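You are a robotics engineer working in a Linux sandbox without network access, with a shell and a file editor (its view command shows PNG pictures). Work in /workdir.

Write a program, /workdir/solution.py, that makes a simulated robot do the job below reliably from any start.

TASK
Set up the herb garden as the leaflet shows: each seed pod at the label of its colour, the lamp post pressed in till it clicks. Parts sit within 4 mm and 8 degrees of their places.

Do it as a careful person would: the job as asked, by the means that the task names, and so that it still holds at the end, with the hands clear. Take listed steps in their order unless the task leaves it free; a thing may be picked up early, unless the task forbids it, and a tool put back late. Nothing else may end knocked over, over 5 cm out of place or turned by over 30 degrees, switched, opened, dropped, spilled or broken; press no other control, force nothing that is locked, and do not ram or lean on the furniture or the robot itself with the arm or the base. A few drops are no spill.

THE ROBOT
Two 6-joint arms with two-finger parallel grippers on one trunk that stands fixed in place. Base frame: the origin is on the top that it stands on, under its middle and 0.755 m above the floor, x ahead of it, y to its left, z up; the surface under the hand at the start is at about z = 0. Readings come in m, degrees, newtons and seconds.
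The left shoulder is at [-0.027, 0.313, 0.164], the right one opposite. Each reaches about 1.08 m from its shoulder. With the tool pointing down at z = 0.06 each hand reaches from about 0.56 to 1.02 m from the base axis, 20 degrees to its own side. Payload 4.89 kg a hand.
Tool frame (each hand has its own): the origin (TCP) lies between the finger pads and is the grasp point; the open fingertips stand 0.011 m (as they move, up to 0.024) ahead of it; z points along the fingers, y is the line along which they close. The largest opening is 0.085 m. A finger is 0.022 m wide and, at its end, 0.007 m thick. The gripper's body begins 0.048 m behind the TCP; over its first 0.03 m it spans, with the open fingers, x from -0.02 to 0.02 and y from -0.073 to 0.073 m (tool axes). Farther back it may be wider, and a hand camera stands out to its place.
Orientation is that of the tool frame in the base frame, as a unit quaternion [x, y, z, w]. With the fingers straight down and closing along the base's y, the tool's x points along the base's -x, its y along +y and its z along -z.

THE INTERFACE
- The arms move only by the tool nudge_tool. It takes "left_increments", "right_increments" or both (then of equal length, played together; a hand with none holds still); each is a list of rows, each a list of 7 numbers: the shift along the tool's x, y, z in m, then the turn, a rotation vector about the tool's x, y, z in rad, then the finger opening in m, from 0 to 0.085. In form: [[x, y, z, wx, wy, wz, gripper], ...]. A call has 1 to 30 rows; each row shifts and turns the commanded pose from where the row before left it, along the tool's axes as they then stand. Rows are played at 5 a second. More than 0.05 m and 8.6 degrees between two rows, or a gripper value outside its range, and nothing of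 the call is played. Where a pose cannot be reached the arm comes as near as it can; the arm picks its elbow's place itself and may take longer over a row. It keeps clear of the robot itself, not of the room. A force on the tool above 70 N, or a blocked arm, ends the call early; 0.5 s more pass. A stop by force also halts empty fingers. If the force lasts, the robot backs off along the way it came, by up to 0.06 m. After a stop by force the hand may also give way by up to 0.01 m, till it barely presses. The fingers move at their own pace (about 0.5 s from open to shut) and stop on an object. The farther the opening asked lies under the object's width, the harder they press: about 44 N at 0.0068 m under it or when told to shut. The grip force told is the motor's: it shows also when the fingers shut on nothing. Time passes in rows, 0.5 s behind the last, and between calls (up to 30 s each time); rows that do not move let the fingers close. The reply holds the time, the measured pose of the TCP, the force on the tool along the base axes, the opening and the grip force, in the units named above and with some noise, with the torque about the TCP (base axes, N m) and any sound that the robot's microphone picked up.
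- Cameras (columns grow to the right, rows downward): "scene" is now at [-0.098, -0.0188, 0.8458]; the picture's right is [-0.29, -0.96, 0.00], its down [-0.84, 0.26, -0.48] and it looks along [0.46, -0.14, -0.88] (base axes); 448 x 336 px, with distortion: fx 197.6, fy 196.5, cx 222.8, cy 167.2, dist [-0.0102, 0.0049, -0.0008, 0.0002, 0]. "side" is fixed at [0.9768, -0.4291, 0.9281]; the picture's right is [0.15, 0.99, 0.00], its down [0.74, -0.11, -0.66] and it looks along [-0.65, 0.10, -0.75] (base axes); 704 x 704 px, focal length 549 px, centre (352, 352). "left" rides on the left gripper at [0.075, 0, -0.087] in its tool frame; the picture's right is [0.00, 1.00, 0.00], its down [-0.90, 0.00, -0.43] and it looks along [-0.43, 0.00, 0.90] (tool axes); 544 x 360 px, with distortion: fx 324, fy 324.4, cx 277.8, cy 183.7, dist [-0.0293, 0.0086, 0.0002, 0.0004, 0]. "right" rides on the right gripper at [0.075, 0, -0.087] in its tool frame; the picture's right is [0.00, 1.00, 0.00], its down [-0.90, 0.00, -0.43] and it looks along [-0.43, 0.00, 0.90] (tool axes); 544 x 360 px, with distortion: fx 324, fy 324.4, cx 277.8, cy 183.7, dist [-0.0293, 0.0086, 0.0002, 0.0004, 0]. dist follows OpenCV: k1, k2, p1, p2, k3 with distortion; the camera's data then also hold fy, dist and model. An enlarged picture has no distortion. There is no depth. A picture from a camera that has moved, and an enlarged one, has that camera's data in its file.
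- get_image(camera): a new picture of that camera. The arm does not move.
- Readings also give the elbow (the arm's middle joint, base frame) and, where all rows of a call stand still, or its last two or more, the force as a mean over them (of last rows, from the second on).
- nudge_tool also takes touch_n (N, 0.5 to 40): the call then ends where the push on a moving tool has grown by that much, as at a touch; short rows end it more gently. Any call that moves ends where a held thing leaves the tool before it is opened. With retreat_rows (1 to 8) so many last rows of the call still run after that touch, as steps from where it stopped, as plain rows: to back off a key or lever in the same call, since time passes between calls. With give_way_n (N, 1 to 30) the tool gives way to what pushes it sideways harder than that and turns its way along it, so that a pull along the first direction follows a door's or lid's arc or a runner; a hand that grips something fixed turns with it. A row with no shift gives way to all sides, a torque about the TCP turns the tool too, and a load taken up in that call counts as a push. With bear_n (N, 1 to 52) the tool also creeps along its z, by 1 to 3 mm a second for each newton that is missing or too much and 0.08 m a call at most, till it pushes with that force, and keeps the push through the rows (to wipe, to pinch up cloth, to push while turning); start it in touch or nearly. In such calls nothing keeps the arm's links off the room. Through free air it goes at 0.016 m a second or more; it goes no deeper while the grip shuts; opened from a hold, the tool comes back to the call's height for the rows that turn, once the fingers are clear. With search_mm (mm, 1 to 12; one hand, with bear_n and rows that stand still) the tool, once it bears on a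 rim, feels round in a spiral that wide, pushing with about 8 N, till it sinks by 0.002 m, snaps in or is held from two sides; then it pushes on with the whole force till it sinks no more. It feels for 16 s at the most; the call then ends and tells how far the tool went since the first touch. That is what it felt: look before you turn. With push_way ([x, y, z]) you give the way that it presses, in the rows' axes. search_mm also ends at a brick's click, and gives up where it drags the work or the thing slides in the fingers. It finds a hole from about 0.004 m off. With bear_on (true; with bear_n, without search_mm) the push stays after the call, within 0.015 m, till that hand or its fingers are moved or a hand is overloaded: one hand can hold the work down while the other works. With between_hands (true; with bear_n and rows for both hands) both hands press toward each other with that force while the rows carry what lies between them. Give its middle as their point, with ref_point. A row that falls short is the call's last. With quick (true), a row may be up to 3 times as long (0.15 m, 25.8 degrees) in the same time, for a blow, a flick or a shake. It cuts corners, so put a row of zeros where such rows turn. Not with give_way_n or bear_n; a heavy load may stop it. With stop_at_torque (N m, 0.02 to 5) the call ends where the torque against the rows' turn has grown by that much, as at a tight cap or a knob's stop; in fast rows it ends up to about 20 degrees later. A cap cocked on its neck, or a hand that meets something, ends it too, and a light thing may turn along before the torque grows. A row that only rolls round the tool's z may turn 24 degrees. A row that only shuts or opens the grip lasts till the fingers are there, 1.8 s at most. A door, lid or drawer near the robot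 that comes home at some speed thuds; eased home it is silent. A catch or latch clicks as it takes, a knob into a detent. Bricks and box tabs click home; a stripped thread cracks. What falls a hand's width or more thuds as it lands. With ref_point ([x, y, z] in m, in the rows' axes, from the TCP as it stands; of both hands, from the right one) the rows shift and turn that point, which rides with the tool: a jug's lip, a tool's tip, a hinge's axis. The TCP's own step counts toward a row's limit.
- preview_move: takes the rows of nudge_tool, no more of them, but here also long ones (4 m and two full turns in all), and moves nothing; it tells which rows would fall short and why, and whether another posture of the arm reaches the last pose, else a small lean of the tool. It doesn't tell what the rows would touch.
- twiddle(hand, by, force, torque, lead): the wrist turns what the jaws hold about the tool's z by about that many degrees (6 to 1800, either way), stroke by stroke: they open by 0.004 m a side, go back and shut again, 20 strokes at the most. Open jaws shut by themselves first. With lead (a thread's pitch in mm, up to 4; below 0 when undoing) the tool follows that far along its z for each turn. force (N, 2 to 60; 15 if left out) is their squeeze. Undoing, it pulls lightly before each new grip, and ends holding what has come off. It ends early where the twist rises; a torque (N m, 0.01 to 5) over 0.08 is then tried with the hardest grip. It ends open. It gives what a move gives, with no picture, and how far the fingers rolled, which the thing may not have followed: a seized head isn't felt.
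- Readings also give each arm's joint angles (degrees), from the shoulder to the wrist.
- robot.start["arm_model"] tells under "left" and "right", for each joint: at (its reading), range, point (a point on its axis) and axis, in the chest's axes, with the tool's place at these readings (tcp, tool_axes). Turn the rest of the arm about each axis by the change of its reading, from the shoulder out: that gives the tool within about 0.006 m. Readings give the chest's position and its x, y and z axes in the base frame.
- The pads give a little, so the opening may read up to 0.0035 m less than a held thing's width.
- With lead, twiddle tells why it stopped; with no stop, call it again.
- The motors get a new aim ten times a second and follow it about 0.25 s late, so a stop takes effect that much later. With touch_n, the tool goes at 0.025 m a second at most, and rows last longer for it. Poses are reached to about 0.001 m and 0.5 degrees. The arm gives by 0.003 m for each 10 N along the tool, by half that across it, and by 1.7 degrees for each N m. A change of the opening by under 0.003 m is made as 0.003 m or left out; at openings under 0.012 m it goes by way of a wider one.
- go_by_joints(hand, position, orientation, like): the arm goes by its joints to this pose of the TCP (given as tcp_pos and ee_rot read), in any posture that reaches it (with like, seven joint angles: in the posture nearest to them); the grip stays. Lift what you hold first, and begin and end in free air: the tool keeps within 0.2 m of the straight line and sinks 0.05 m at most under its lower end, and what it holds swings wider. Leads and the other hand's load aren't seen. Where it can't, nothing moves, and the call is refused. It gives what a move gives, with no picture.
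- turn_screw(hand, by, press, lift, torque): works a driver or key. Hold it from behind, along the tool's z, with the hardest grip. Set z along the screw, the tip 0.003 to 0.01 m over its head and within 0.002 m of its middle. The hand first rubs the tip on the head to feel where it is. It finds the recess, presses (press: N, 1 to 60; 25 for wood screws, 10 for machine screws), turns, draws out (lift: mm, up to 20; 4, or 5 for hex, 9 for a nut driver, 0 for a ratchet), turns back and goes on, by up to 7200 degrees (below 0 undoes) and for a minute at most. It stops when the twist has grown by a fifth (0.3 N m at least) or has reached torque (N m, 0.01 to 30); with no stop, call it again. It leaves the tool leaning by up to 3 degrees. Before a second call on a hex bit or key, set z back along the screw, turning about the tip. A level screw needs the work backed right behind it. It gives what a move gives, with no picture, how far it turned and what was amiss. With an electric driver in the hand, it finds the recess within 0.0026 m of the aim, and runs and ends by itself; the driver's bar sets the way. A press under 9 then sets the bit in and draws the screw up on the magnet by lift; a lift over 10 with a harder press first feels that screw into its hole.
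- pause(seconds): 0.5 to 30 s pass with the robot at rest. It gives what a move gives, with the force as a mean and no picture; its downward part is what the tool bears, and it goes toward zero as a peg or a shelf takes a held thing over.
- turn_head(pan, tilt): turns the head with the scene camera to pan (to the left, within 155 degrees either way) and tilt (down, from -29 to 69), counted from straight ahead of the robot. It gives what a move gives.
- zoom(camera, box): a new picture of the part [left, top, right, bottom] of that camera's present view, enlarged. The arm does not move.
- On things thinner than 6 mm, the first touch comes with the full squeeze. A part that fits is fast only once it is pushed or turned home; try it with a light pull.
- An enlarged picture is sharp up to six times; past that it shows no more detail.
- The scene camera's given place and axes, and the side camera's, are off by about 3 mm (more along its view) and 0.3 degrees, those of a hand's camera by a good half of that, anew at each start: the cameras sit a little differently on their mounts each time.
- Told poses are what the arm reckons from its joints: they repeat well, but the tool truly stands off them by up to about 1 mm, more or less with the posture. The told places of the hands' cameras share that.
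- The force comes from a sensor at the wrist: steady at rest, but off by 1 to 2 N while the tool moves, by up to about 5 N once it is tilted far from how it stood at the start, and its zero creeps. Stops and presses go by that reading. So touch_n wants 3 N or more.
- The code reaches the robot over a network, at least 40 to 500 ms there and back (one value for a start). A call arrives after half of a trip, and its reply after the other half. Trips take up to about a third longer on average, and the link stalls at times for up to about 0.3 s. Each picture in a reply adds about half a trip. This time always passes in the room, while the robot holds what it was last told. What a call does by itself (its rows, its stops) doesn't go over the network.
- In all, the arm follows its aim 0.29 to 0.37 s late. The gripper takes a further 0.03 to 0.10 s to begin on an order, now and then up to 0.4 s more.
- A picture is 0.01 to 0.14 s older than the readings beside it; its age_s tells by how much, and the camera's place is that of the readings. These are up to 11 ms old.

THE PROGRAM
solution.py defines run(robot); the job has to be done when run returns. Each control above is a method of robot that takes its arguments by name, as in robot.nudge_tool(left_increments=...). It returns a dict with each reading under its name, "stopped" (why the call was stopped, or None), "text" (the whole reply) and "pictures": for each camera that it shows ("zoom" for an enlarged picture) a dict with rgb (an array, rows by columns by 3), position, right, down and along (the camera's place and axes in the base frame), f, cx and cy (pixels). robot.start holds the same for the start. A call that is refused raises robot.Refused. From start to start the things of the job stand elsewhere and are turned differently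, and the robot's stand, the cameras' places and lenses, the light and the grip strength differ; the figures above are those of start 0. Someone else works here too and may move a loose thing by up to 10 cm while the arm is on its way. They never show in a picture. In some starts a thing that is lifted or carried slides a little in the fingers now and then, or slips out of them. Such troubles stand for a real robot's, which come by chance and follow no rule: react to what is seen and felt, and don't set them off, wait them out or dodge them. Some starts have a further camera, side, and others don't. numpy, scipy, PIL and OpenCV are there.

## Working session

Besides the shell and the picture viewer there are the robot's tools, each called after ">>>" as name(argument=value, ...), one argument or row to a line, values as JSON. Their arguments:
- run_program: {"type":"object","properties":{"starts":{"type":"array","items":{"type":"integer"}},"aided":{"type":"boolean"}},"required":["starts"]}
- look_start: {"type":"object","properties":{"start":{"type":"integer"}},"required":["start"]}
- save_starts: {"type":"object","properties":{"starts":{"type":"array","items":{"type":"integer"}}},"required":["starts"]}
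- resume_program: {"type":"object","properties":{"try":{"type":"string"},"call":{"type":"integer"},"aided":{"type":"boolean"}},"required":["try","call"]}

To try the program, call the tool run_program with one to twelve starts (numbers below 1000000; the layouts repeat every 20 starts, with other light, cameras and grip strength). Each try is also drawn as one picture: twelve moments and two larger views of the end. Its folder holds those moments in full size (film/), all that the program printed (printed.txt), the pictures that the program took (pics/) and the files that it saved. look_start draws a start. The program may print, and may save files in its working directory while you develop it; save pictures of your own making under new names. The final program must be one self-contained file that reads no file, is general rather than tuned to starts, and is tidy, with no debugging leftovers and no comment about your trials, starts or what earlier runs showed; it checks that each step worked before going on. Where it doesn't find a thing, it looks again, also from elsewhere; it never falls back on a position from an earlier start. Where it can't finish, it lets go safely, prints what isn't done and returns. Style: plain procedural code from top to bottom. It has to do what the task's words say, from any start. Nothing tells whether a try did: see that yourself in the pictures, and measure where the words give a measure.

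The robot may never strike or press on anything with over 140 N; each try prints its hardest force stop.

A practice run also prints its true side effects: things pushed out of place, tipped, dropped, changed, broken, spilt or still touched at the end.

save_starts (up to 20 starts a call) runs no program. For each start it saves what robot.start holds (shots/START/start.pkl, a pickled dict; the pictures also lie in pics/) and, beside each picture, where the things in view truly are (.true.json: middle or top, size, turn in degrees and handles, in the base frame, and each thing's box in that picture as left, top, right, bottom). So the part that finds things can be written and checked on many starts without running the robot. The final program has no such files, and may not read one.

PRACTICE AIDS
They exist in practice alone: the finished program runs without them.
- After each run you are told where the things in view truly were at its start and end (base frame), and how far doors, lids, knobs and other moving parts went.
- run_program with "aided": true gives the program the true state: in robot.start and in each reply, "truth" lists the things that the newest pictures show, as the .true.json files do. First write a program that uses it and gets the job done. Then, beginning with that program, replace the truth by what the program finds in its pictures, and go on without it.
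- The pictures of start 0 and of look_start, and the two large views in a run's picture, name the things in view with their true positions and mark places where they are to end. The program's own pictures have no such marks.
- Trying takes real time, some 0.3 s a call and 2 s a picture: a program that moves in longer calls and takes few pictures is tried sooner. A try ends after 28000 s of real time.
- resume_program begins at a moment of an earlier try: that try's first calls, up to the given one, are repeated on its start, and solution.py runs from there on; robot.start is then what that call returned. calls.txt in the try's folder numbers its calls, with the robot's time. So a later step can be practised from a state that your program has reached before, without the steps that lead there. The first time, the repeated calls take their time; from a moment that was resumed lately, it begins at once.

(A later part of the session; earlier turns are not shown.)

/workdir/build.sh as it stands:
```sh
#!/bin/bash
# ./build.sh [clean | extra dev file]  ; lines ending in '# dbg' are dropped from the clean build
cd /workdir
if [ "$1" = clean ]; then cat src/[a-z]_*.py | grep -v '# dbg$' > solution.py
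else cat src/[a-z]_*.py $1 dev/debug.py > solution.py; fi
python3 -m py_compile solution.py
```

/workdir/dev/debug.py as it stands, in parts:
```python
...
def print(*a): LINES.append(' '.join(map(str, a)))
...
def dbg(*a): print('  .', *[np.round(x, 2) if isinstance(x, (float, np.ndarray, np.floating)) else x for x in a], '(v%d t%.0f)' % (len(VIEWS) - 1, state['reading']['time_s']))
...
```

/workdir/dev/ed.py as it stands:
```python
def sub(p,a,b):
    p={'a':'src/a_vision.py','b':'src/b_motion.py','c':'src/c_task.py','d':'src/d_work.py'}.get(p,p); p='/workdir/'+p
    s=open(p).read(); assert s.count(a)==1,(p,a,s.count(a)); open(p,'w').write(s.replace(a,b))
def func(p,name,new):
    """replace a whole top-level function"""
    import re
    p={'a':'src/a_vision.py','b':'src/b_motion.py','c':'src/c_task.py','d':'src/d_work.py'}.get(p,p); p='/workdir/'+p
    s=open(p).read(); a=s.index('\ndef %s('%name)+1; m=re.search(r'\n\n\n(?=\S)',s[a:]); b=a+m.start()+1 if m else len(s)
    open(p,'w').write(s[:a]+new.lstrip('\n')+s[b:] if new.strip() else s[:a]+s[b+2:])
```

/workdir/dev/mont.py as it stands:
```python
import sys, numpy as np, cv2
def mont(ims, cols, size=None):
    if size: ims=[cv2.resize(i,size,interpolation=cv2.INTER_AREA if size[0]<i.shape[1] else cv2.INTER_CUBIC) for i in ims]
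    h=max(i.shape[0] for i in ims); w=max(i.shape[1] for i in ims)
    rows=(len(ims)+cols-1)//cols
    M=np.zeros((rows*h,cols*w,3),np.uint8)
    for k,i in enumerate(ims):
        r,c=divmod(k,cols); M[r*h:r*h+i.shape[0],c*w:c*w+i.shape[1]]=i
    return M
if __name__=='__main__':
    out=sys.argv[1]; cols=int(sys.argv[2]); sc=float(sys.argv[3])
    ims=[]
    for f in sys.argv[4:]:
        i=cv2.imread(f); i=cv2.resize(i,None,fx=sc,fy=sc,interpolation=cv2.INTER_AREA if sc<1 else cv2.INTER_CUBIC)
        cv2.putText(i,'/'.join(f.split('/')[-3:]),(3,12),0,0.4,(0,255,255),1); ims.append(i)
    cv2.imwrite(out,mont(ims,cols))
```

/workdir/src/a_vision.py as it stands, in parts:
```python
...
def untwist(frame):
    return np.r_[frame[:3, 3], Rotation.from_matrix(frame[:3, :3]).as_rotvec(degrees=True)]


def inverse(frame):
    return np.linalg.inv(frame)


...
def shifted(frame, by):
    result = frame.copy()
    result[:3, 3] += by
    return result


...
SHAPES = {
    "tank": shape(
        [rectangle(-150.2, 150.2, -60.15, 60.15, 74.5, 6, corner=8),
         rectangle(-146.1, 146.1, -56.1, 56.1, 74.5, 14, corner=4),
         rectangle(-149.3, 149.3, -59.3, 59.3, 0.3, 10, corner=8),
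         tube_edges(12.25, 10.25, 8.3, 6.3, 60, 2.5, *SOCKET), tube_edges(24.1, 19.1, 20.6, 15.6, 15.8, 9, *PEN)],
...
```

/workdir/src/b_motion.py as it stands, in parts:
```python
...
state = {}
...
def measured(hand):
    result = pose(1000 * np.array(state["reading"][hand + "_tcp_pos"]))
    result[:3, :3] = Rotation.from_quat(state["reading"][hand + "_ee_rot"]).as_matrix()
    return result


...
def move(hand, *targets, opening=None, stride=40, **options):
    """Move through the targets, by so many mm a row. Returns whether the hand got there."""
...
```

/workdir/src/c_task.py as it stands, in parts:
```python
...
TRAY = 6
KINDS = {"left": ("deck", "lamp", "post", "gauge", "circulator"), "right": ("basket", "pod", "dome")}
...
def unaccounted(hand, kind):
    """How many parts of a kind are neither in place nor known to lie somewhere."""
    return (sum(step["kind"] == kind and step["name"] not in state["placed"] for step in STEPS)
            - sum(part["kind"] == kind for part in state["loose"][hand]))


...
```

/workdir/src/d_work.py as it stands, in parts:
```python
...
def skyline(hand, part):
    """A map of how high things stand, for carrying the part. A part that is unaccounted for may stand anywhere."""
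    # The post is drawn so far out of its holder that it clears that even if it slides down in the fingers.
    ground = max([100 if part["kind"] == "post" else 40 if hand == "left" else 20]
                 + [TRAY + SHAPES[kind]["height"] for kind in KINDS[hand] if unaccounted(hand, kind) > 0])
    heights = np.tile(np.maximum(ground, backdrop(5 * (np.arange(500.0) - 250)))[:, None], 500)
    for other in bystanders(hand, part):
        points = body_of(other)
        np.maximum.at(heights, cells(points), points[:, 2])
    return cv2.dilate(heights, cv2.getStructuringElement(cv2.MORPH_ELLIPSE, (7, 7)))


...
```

```bash
cd /workdir; sed -n 1300,1710p solution.py
```

```text
def holding(hand, grip):
    return state["reading"][hand + "_grip_force"] > 4 and abs(width_of(hand) - grip["width"] + 1) < 3


def hover_height(part, grip):
    """How far over its grip the hand is well clear of the part."""
    return body_of(part)[:, 2].max() - carried(part["frame"] @ grip["hand"], (0, 0, fingertip(grip["width"])))[2] + 25


def hover(hand, part, grip, others):
    """Bring the hand just above its grip, opened wide for a better view if there is room.
    Close by other things it feels its way down. Returns whether it got there."""
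    above = raised(part["frame"] @ grip["hand"], hover_height(part, grip))
    rooms = {rise: room_for(hand, raised(above, rise), dict(grip, gap=grip["gap"] + 10), others, 0)
             for rise in range(0, 250, 15)}
    rise = next((rise for rise, room in rooms.items() if room >= 8), max(rooms))
    opening = min(WIDE, open_width(grip) + 20 * (rooms[0] > 3))
    return travel(hand, raised(above, rise), opening) and (rise == 0 or move(hand, above, stride=5, touch_n=5))


def confirm(hand, part, grip):
    """Look at the part from just above its grip, and note how it lies. Returns whether it is there."""
    kind, others = part["kind"], solids_of(bystanders(hand, part))
    if not hover(hand, part, grip, others):
        state["misses"].append(part["frame"] @ grip["hand"])
        return False
    view = look(hand, corners(kind, part["frame"], 8))
    frame, quality = spot(view, kind, part["frame"], 8, others, 0.3 if part["views"] else 3, 0.2)
    if part["views"]:
        part["frame"] = fit([*part["views"], view], kind, frame, FREE, 1.5, others)[0]
        return quality > 0.3
    frame[2, 3] = TRAY * (frame[2, 3] > 3.5)
    part["frame"] = fit([view], kind, frame, (5, 5, 0.1, 0.1, 0.1, 3), 2, others)[0]
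    return quality > (0.6 if kind == "dome" else 0.45) and looks_like(view, kind, part["frame"])


def let_go(hand, part, grip):
    set_fingers(hand, open_width(grip))
    move(hand, raised(state["aim"][hand], hover_height(part, grip)), stride=15)


def grasp(hand, part, grip):
    """Come down on the part and shut the fingers. Returns its pose in the hand, or None."""
    pick = part["frame"] @ grip["hand"]
    # The last stretch runs along the pads, which need not stand plumb.
    near = shifted(pick, 18 * ((0, 0, 1) - pick[2, 1] * pick[:3, 1]))
    move(hand, raised(near, hover_height(part, grip) - 33), opening=open_width(grip), stride=5, touch_n=5)
    if move(hand, near, pick, stride=5, touch_n=5) or measured(hand)[2, 3] < pick[2, 3] + np.clip(grip["depth"], 2.5, 7):
        set_fingers(hand, max(0, grip["width"] - grip["squeeze"]))
        if grip["makeshift"]:
            while state["reading"][hand + "_grip_force"] < 12 and state["opening"][hand] > 14:
                set_fingers(hand, state["opening"][hand] - 3.5)
            grip["width"] = width_of(hand) + 1
        if holding(hand, grip):
            held = inverse(measured(hand)) @ part["frame"]
            held[1, 3] -= carried(held, grip["point"])[1]
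            return held
    let_go(hand, part, grip)
    return None


def carry(hand, part, grip, held, frame):
    """Carry the held part to this pose, or as low over it as is safe. Returns whether it got there."""
    way = low_way(hand, part, grip, held, state["aim"][hand], frame @ inverse(held))
    return move(hand, *way, stride=22) and holding(hand, grip)


def hanging_post(view, guess, pads):
    """The pose of the post that hangs from the pads. Its long edges don't show how far it has slid or swung. The first
    is read from its top, the second from its foot: the first edge met on the way down its face in an enlarged picture."""
    frame = max((raised(guess, -down) for down in range(0, 45, 3)),
                key=lambda slid: fit([view], "post top", slid, (1, 0.5, 1, 0.1, 0.1, 1), 1.5, least=1)[1])
    frame = fit([view], "post", frame, (0.05, 0.4, 0.05, 0.2, 0.02, 0.4), 1.5, pivot=pads)[0]
    if view["f"] < 600:
        return frame
    facing, steps = np.cross(frame[:3, 2], pads[:3, 1]), np.arange(-12, 12, 0.1)
    way = frame[:3, 3] + facing * (abs(facing @ frame[:3, :2]) @ (7.8, 5.8) + steps[:, None])
    strip = sample(view["smooth"], project(view, way + np.arange(-3, 4)[:, None, None] * pads[:3, 1]))
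    change = np.linalg.norm(strip[:, 6:] - strip[:, :-6], axis=2).mean(0)
    miss = next((steps[at + 3] for at in range(5, len(change) - 5) if 14 < change[at] == change[at - 5:at + 6].max()), 0)
    return pads @ pose(pitch=np.degrees(miss / np.linalg.norm((frame - pads)[:3, 3]))) @ inverse(pads) @ frame


def held_pose(hand, view, kind, held, slide=18):
    """Where the part sits in the hand, as the picture shows it: it may have turned between the pads,
    or slid down by so many mm."""
    at = measured(hand)
    pads, guess = at @ pose((0, 0, fingertip(width_of(hand)) - 10)), at @ held
    if kind == "post" and held[2, 2] < -0.9:
        return inverse(at) @ hanging_post(view, guess, pads)
    spin = 3 if kind == "circulator" else 0.4
    frame, kept = fit([view], kind, guess, (0.7, 0.4, 0.25, 0.2, 0.3, spin), 1.5, pivot=pads, least=2)
    step = np.degrees(1.3 / max(SHAPES[kind]["size"], SHAPES[kind]["height"]))
    starts = [pads @ twist((0, 0, 0, 0, swing, turn)) @ inverse(pads) @ guess
              for swing in np.arange(-(14 // step), 14 // step + 1) * step
              for turn in (np.arange(-15, 16, 2.5) if kind == "circulator" else [0])]
    aside = np.cross(at[:3, 1], (0, 0, 1))
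    shifts = np.array([side * aside - (0, 0, down) for side in range(-2, 3) for down in range(-2, slide + 1)])
    best, rating = frame, 1.15 * kept
    for start in [guess] + leading(4, sweep([view], kind, starts, shifts, 1, view["fingers"])):
        slid, quality = fit([view], kind, start, (1, 0.4, 1, 0.5, 2, spin), 1.5, pivot=pads, least=2)
        change = untwist(inverse(pads) @ slid @ inverse(guess) @ pads)
        quality /= 1 + 0.015 * np.linalg.norm(change) + 0.25 * (np.linalg.norm(change[:3]) > 1.5)
        if quality > rating:
            best, rating = slid, quality
    return inverse(at) @ best


def set_down(hand, part, grip, held, end):
    """Set the held part down at this pose and let go. Returns whether it was held till then."""
    if not carry(hand, part, grip, held, raised(end, 10)) and not holding(hand, grip):
        return False
    held = held_pose(hand, look(hand), part["kind"], held)
    move(hand, raised(end, 10) @ inverse(held), stride=5, touch_n=5)
    move(hand, raised(end, -4) @ inverse(held), stride=1.5, touch_n=3)
    kept = holding(hand, grip)
    let_go(hand, dict(part, frame=end), grip)
    return kept


# ---------------------------------------------------------------- putting a part in its place

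def step_of(name, kind, on, point, entry, slack, hole=None):
    """A step: its part ends at the point in the frame of what it goes on, having gone in by entry.
    It may be let go so many mm (slack) before that."""
    return dict(name=name, kind=kind, on=on, offset=pose(point), entry=entry, slack=slack, hole=hole,
                hand="left" if kind in KINDS["left"] else "right")


STEPS = [step_of("circulator", "circulator", "pen", (0, 0, 8), 7.8, 3), step_of("deck", "deck", "tank", (0, 0, 70), 6, 1.6),
         step_of("gauge", "gauge", "deck", (*GAUGE_HOLE, -39), 50, 15),
         *(step_of(f"basket {n + 1}", "basket", "deck", (*HOLES[n], -23), 34, 8) for n in range(5)),
         *(step_of(f"pod {n + 1}", "pod", "deck", (*HOLES[n], -19), 43, 10, n) for n in range(5)),
         *(step_of(f"dome {n + 1}", "dome", f"basket {n + 1}", (0, 0, 37), 23, 4) for n in range(5)),
         step_of("post", "post", "socket", (0, 0, 20), 40, 20), step_of("lamp", "lamp", "post", (0, 0, 168), 22, 6)]
# The parts that fit so closely that the hand may have to feel for their places.
CLOSE_FITS = ("circulator", "gauge", "post", "lamp")


def goal_of(step):
    return frame_of(step["on"]) @ step["offset"]


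def height_over(hand, held, goal):
    return (inverse(goal) @ measured(hand) @ held)[2, 3]


def sink_to(hand, held, goal, height, stride, touch):
    """Lower the held part straight to that height over its goal. Returns whether it touched nothing."""
    drop = goal[:3, 2] * (height - height_over(hand, held, goal))
    clear = move(hand, shifted(state["aim"][hand], drop), stride=stride, touch_n=touch)
    return clear


def bear(hand, force, rows, **options):
    """Push straight down with this force."""
    way = (measured(hand)[:3, :3].T @ (0, 0, -1)).tolist()
    play(hand, [[0.0] * 6 + [state["opening"][hand] / 1000]] * rows, bear_n=force, push_way=way, **options)


def in_view(hand, kind, held, points=None, slide=18):
    """A view from a hand that holds a part: the picture, the part's pose in the hand, and what it hides."""
    view = look(hand, points)
    held = held_pose(hand, view, kind, held, slide)
    return view, held, solids_of([dict(kind=kind, frame=measured(hand) @ held)] * (kind != "dome"))


def line_up(hand, step, part, grip, held, turn):
    """Bring the held part just over its place, correcting by sight. Returns its pose in the hand, or None."""
    kind, on = step["kind"], step["on"]
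    over = step["entry"] + (36 if kind == "lamp" else 8)
    # A part that would hide its place from the camera stops beside it first.
    aside = 50 if kind == "deck" else -170 if (kind, grip["yaw"]) == ("lamp", 90) else 0
    if not carry(hand, part, grip, held, goal_of(step) @ turn @ pose((0, aside, over))):
        return None
    view, held, load = in_view(hand, kind, held)
    # The shiny post is easily mistaken, so it is only sought close to where the deck shows it to be.
    if not any(sight(view, mark, 8, load) for mark in dict.fromkeys((on, landmark())) if mark != "post"):
        return None
    if on == "post" and not aside:
        sight(view, on, 2.5, load)
    if not move(hand, raised(goal_of(step) @ turn, over) @ inverse(held), stride=5, touch_n=8) or not holding(hand, grip):
        return None
    if kind not in ("deck", "basket", "pod"):
        points = np.vstack([carried(goal_of(step), grid(30, 30) + (0, 0, z)) for z in (step["entry"] - 10, over + 35)])
        view, held, load = in_view(hand, kind, held, points, 2)
        sight(view, on, 0, load)
    return held


def insert(hand, step, grip, held, goal):
    """Lower the lined-up part into its place, till it rests or the fingertips can go no farther.
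    Returns whether it is in."""
    entry, short, close = step["entry"], short_of_seat(grip, held), step["kind"] in CLOSE_FITS
    stops = [goal @ pose((0, 0, entry + gap)) @ inverse(held) for gap in ((5, 2) if close else (2,))]
    if all(move(hand, stop, stride=2.5, touch_n=4) for stop in stops):
        sink_to(hand, held, goal, entry - 4, 1.5, 5)
    for feel in (close, False):
        if holding(hand, grip) and height_over(hand, held, goal) < entry - 2.5:
            if short > 0:
                sink_to(hand, held, goal, short, 5, 6)
            elif height_over(hand, held, goal) < 8 or sink_to(hand, held, goal, 4, 5, 7):
                sink_to(hand, held, goal, -5, 1.3, 4)
            if height_over(hand, held, goal) < short + step["slack"]:
                return height_over(hand, held, goal) > -3.8
        if feel and holding(hand, grip):
            bear(hand, 9, 8, search_mm=3)
    return False


def put(hand, step, part, grip, held, turn):
    """Put the held part in its place and let go, or else put it back. Returns whether it went in."""
    for _ in range(5):
        lined_up = line_up(hand, step, part, grip, held, turn)
        if lined_up is None:
            break
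        held, goal = lined_up, goal_of(step) @ turn
        if insert(hand, step, grip, held, goal):
            let_go(hand, dict(part, frame=goal), grip)
            return True
        if not holding(hand, grip):
            break
    if holding(hand, grip):
        state["misses"].append(goal_of(step) @ turn @ inverse(held))
    if holding(hand, grip) and set_down(hand, part, grip, held, part["frame"]):
        doubt(part, part["frame"])
    else:
        print("  it slipped out")
        note_fall(hand, held)
    return False


def note_fall(hand, held):
    """Note where a part left the hand without being in its place."""
    state["falls"].append((measured(hand) @ held)[:2, 3])


def seated(hand, step, turn):
    """Check by sight, from more sides if need be, that the part sits in its place, and note it there."""
    kind, name = step["kind"], step["name"]
    goal = goal_of(step) @ turn
    top = carried(goal, (0, 0, SHAPES[kind]["height"]))
    for lean in (None, 15, 5):
        if lean is None or stand_over(hand, top, 300, [yaw + 120 * (lean == 5) for yaw in near_turns(hand)], lean):
            view = look(hand, corners(kind, goal, 20))
            frame, quality = spot(view, kind, goal, 5, solids_of(assembly(without=(name, "dome"))), 0.3, 0.2)
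            miss = untwist(inverse(goal) @ frame)
            if quality > 0.55 and np.linalg.norm(miss[:3]) < 4:
                frame[2, 3] = goal[2, 3]
                state["placed"][name] = dict(kind=kind, offset=inverse(state["tank"]) @ frame @ inverse(turn))
                return True
    state["placed"].pop(name, None)
    return False


def new_place(hand, part):
    """A grip and a pose at which to set down a part that cannot go to its place as it lies, or None:
    upright where another was taken from, or else lying another way, or else just where there is more room."""
    kind, solids = part["kind"], solids_of(bystanders(hand, part))
    # Only the place that the deck came from has room for a long part.
    places = state["spots"][hand][-3 if is_small(kind) else -1:]
    here = middle_of(kind, part["frame"]) * (1, 1, 0)
    if is_small(kind) and (abs(carried(inverse(state["tank"]), here)[:2]) > (150, 60)).any():
        places.append(pose(here))
    sides = [pose((0, 0, 0), 0, *rest) for rest in RESTS[kind][:2 if kind == "circulator" else 1]]
    choices = [([pose()], grips_on(kind))] * (kind != "gauge") + [(sides, grips_on(kind))]
    for rests, families in choices + [([part["frame"]], pinches(part))]:
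        step = 180 if SHAPES[kind]["size"] > 100 else 45 if SHAPES[kind]["period"] or tilt_of(rests[0]) > 1 else 360
        ends = [place @ pose(yaw=yaw - yaw_of(rest)) @ resting(kind, rest, TRAY)
                for rest in rests for place in places for yaw in range(0, 360, step)]
        ends = [end for end in ends if clearance(carried(end, bulk(kind)), solids) > 8
                and abs(end[:3, 2] - part["frame"][:3, 2]).max() + apart(end, part["frame"]) / 50 > 0.8]
        choice = plan(hand, part, families, ends, False, 92)
        if choice:
            return choice
    return None


def take(hand, part, grip):
    """Look at the part and grip it. Returns its pose in the hand, or None."""
    seen_at = part["frame"]
    if grip is None or not confirm(hand, part, grip):
        doubt(part, seen_at)
        return None
    held = grasp(hand, part, grip)
    if held is None:
        state["misses"].append(part["frame"] @ grip["hand"])
    elif not part["views"] and not state["falls"] and part["kind"] not in ("gauge", "post", "lamp"):
        state["spots"][hand].append(raised(part["frame"], -part["frame"][2, 3]))
    return held


def set_aside(hand, part):
    """Set a part down anew, so that it can be taken better. Returns whether it was moved."""
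    grip, end = new_place(hand, part) or (None, None)
    held = take(hand, part, grip)
    if held is not None:
        set_down(hand, part, grip, held, end)
        note_fall(hand, held)
    return held is not None


def fish_out(hand, step):
    """Take the deck off again, and get out the part that has fallen through one of its holes."""
    deck = dict(kind="deck", views=[watch_garden(hand)], frame=frame_of("deck"))
    del state["placed"]["deck"]
    if any(set_aside(hand, deck) for _ in range(3)):
        for _ in range(5):
            part = survey(hand, step)
            if part is None or set_aside(hand, part):
                return


def attempt(hand, step, part):
    """Take the part and put it in its place. One that lies awkwardly is only set down anew."""
    goal, choice = goal_of(step), None
    # A tilted hand sees too little of the places for the post and the lamp.
    for limit in (22,) if step["kind"] in ("post", "lamp") else (31, 92):
        choice = choice or plan(hand, part, grips_on(step["kind"]), [goal], True, limit)
    if choice is None:
        set_aside(hand, part)
        return
    grip, turn = choice[0], inverse(goal) @ choice[1]
    held = take(hand, part, grip)
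    if held is not None and put(hand, step, part, grip, held, turn):
        move(hand, raised(state["aim"][hand], 40), opening=WIDE)
        if not seated(hand, step, turn):
            note_fall(hand, held)


def press_post(hand):
    """Press on the post's top with the shut fingertips, harder and harder till it clicks."""
    top = carried(frame_of("post"), (0, 0, SHAPES["post"]["height"] + fingertip(0)))
    for yaw in near_turns(hand)[:3]:
        target = tool(top, yaw)
        if not state["clicked"] and in_reach(hand, target) and travel(hand, raised(target, 12), 0, top[2] + 30):
            move(hand, raised(target, -4), stride=2, touch_n=4)
            for force in range(8, 53, 4):
                if not state["clicked"]:
                    bear(hand, force, 4, bear_on=True)
            move(hand, raised(target, 50), stride=15)
    if not state["clicked"]:
        raise Unfinished("the post did not click")


def domes_in_place(hand):
    """Look at the domes again; any that has come off is to be put on anew."""
    domes = [step for step in STEPS if step["kind"] == "dome"]
    seen = stand_over(hand, carried(frame_of("deck"), (0, 18, 40)), 380, near_turns(hand, yaw_of(state["tank"]) + 90))
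    if not seen or not sight(look(hand), "deck", 8):
        find_garden(hand)
    return all([seated(hand, step, pose()) for step in domes])


def change_to(hand):
    """Clear the other arm away. At a hand's first turn, find the garden with its camera and calibrate that."""
    park("left" if hand == "right" else "right")
    state.update({"busy": hand, "in order": None})
    if hand not in state["calibrated"]:
        for again in range(3):
            if again or "tank" not in state:
                find_garden(hand)
            if calibrate(hand):
                state["calibrated"].append(hand)
                return
        raise Unfinished(f"the {hand} camera could not be calibrated")


def steps_left():
    return [step for step in STEPS if step["name"] not in state["placed"]]


def do_step(step):
    """Find, take and put in the step's part, again and again till it is seen to sit in its place."""
    hand, kind = step["hand"], step["kind"]
    state.update(doubts=collections.defaultdict(list), misses=[], falls=[], clicked=False)
    if hand != state["busy"]:
        change_to(hand)
    if kind == "pod" and "labels" not in state:
        state["labels"] = read_labels(hand)
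    for _ in range(14):
        if kind == "lamp" and not domes_in_place(hand):
            return
        part = survey(hand, step)
        if part is None and kind == "gauge" and state["falls"]:
            fish_out(hand, step)
            return
        if part is None:
            raise Unfinished(f"the {step['name']} was not found")
        attempt(hand, step, part)
        if step["name"] in state["placed"]:
            if kind == "post":
                press_post(hand)
            return
    raise Unfinished(f"the {step['name']} could not be put in")


def run(robot):
    begin(robot)
    try:
        for _ in range(2 * len(STEPS)):
            if steps_left():
                print(steps_left()[0]["name"])
                do_step(steps_left()[0])
    except Unfinished as reason:
        print(f"Stopped: {reason}.")
    park(state["busy"])
    print("Not done: " + ", ".join(step["name"] for step in steps_left()) if steps_left() else "The herb garden is set up.")
```

```bash
cd /workdir; sed -n 498,530p runs/035_start133/calls.txt | cut -c1-260; grep -n "clear = move" -A3 src/*.py
```

```text
498 908.6 s nudge_tool
499 908.8 s zoom
500 916.0 s nudge_tool
501 917.6 s nudge_tool
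502 917.8 s preview_move
503 923.1 s nudge_tool
504 923.2 s zoom
505 923.7 s preview_move
506 926.5 s nudge_tool
507 926.7 s zoom
508 932.1 s preview_move
509 934.9 s nudge_tool
510 935.1 s zoom
511 936.9 s nudge_tool
512 940.6 s nudge_tool
513 942.2 s nudge_tool
514 947.1 s nudge_tool
515 947.5 s zoom
516 951.3 s nudge_tool
517 951.5 s zoom
518 954.6 s nudge_tool
519 955.9 s nudge_tool
520 957.5 s nudge_tool
521 959.6 s nudge_tool
522 959.8 s preview_move
523 962.2 s nudge_tool
524 962.4 s zoom
525 962.8 s preview_move
526 966.2 s nudge_tool
527 966.4 s zoom
528 969.0 s preview_move
529 972.5 s nudge_tool
530 972.6 s zoom
src/d_work.py:349:    clear = move(hand, shifted(state["aim"][hand], drop), stride=stride, touch_n=touch)
src/d_work.py-350-    dbg('  at', height, untwist(inverse(goal) @ measured(hand) @ held), state['reading'][hand + '_wrist_force'])  # dbg
src/d_work.py-351-    return clear
src/d_work.py-352-
```

```bash
cd /workdir; cp solution.py tmp/solution_v13_clean.py; cat > solution.py <<'EOF'
import numpy as np
from scipy.spatial.transform import Rotation


def run(robot):
    r = robot.start
    print(r["left_tcp_pos"], r["left_ee_rot"], r["left_width"], r["left_grip_force"], r["left_wrist_force"])
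    up = Rotation.from_quat(r["left_ee_rot"]).inv().apply([0, 0, 1.0])
    for k in range(6):
        rows = [[*(up * 0.009), 0, 0, 0, 0.0]] * 2 + [[0, 0, 0, 0, 0, 0, 0.0]] * 2
        r = robot.nudge_tool(left_increments=[[float(v) for v in row] for row in rows])
        print(k, r["time_s"], r["left_tcp_pos"], r["left_width"], r["left_grip_force"], r["left_wrist_force"], r["left_moment"], r["stopped"])
        robot.get_image(camera="left")
        robot.get_image(camera="scene")
EOF
```

```text
(no output)
```

>>> resume_program(
  try="035_start133",
  call=513,
)

```text
start 133: the program ran to its end; ended at 955 s after 18 calls; force stops 0; side effects: garden post is still touched; picture: runs/036_start133/film.png
truly, at the start (base frame, m): herb garden tank middle [0.354, -0.127, 0.038], turned 19.0 degrees; water circulator middle [0.25, 0.067, 0.025], turned 0.0 degrees; planting deck middle [0.375, 0.231, 0.019], turned -180.0 degrees; water gauge middle [0.315, 0.067, 0.039], turned -90.0 degrees; net basket middle [0.247, -0.38, 0.03], turned -90.0 degrees; sprouting dome middle [0.247, -0.55, 0.024], turned -90.0 degrees; net basket middle [0.312, -0.37, 0.03], turned -86.0 degrees; sprouting dome middle [0.311, -0.55, 0.024], turned -90.0 degrees; net basket middle [0.375, -0.38, 0.03], turned -90.0 degrees; sprouting dome middle [0.375, -0.55, 0.024], turned -90.0 degrees; net basket middle [0.439, -0.38, 0.03], turned -90.0 degrees; sprouting dome middle [0.439, -0.55, 0.024], turned -90.0 degrees; net basket middle [0.503, -0.38, 0.03], turned -90.0 degrees; sprouting dome middle [0.503, -0.55, 0.024], turned -90.0 degrees; green seed pod middle [0.439, -0.465, 0.034], turned -90.0 degrees; yellow seed pod middle [0.247, -0.465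, 0.034], turned -90.0 degrees
truly, at the end (base frame, m): herb garden tank middle [0.354, -0.127, 0.038], turned 19.0 degrees; water circulator middle [0.273, -0.181, 0.027], turned -161.0 degrees; planting deck middle [0.358, -0.138, 0.082], turned 19.0 degrees; water gauge middle [0.442, -0.123, 0.064], turned -89.0 degrees; net basket middle [0.46, -0.085, 0.071], turned -72.0 degrees; sprouting dome middle [0.46, -0.085, 0.102], turned -87.0 degrees; net basket middle [0.405, -0.104, 0.071], turned -80.0 degrees; sprouting dome middle [0.406, -0.104, 0.102], turned -66.0 degrees; net basket middle [0.352, -0.121, 0.071], turned -86.0 degrees; sprouting dome middle [0.353, -0.121, 0.102], turned -71.0 degrees; net basket middle [0.3, -0.139, 0.071], turned -86.0 degrees; sprouting dome middle [0.3, -0.139, 0.102], turned -71.0 degrees; net basket middle [0.247, -0.157, 0.071], turned -76.0 degrees; sprouting dome middle [0.247, -0.157, 0.102], turned -128.0 degrees; green seed pod middle [0.248, -0.157, 0.079], turned -81.0 degrees; yellow seed pod middle [0.299, -0.14, 0.079], turned -84.0 degrees
[0.4994, 0.0672, 0.1757] [-0.693, 0.721, -0.004, 0.0] 0.0119 38.6 [0.3, 0.7, 1.2]
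0 943.9 [0.4991, 0.0672, 0.1941] 0.0119 38.5 [0.4, 0.3, -0.1] [-0.03, 0.03, -0.01] None
1 946.1 [0.4999, 0.067, 0.2113] 0.0119 38.7 [-0.5, -0.1, -0.3] [0.03, 0.03, 0.01] None
2 948.2 [0.4995, 0.0671, 0.2297] 0.0119 38.8 [-0.1, 0.5, -0.4] [-0.06, 0.0, 0.0] None
3 950.5 [0.4996, 0.0671, 0.2481] 0.0119 39.4 [-0.1, 0.0, -0.1] [0.02, -0.04, -0.01] None
4 952.6 [0.4997, 0.0671, 0.2657] 0.0119 38.5 [-0.1, -0.3, -0.4] [0.05, -0.02, 0.0] None
5 954.8 [0.5002, 0.0667, 0.284] 0.0119 38.9 [0.0, -0.3, -0.4] [0.06, -0.02, -0.01] None
```

```bash
cd /workdir; ls runs/036_start133 runs/036_start133/pics | head -50; head -5 solution.py
```

```text
runs/036_start133:
calls.txt
film
film.png
pics
printed.txt
solution.py

runs/036_start133/pics:
568_left.json
568_left.png
569_scene.json
569_scene.png
571_left.json
571_left.png
572_scene.json
572_scene.png
574_left.json
574_left.png
575_scene.json
575_scene.png
577_left.json
577_left.png
578_scene.json
578_scene.png
580_left.json
580_left.png
581_scene.json
581_scene.png
583_left.json
583_left.png
584_scene.json
584_scene.png
import numpy as np
from scipy.spatial.transform import Rotation


def run(robot):
```

```bash
cd /workdir; python dev/mont.py tmp/m.png 4 0.9 runs/036_start133/pics/*left.png runs/036_start133/pics/{569,584}_scene.png; ./build.sh clean; cmp solution.py tmp/solution_v13_clean.py && echo restored
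```

```text
restored
```

View /workdir/tmp/m.png

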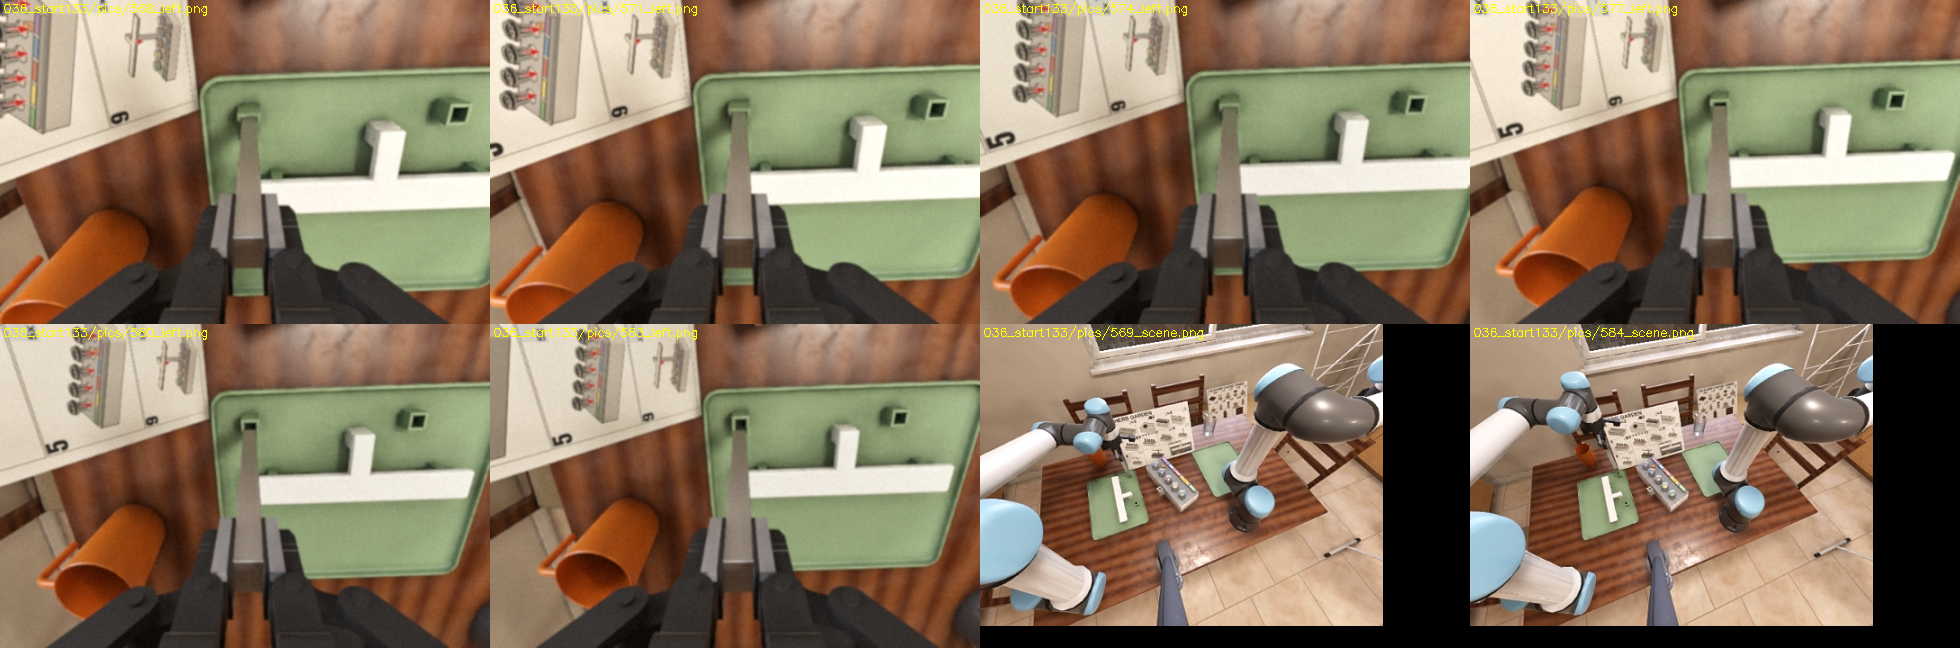

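```bash
cd /workdir/dev; python - <<'EOF'
from ed import *
sub('d', '''    # The post is drawn so far out of its holder that it clears that even if it slides down in the fingers.
    ground = max([100 if part["kind"] == "post" else 40 if hand == "left" else 20]
                 + [TRAY + SHAPES[kind]["height"] for kind in KINDS[hand] if unaccounted(hand, kind) > 0])
''', '''    # The post and the gauge are drawn so far out of their holders that they clear them even after a slide in the fingers.
    ground = max([{"post": 100, "gauge": 55}.get(part["kind"], 45 if hand == "left" else 20)]
                 + [TRAY + SHAPES[kind]["height"] for kind in KINDS[hand] if unaccounted(hand, kind) > 0])
''')
sub('d', '''    clear = move(hand, shifted(state["aim"][hand], drop), stride=stride, touch_n=touch)
    dbg('  at', height, untwist(inverse(goal) @ measured(hand) @ held), state['reading'][hand + '_wrist_force'])  # dbg
    return clear
''', '''    return move(hand, shifted(state["aim"][hand], drop), stride=stride, touch_n=touch)
''')
EOF
cd ..; ./build.sh clean; diff solution.py tmp/solution_v13_clean.py; awk 'length>125' solution.py; grep -n -i "dbg\|debug\|open(" solution.py; python -c "import solution"; python -m pyflakes solution.py 2>&1 | head
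cp solution.py solution_v13_clean.py; rm -rf src_v13; cp -r src src_v13
```

```text
1214,1215c1214,1215
<     # The post and the gauge are drawn so far out of their holders that they clear them even after a slide in the fingers.
<     ground = max([{"post": 100, "gauge": 55}.get(part["kind"], 45 if hand == "left" else 20)]
---
>     # The post is drawn so far out of its holder that it clears that even if it slides down in the fingers.
>     ground = max([100 if part["kind"] == "post" else 40 if hand == "left" else 20]
1450c1450,1451
<     return move(hand, shifted(state["aim"][hand], drop), stride=stride, touch_n=touch)
---
>     clear = move(hand, shifted(state["aim"][hand], drop), stride=stride, touch_n=touch)
>     return clear
python3.13: No module named pyflakes
```

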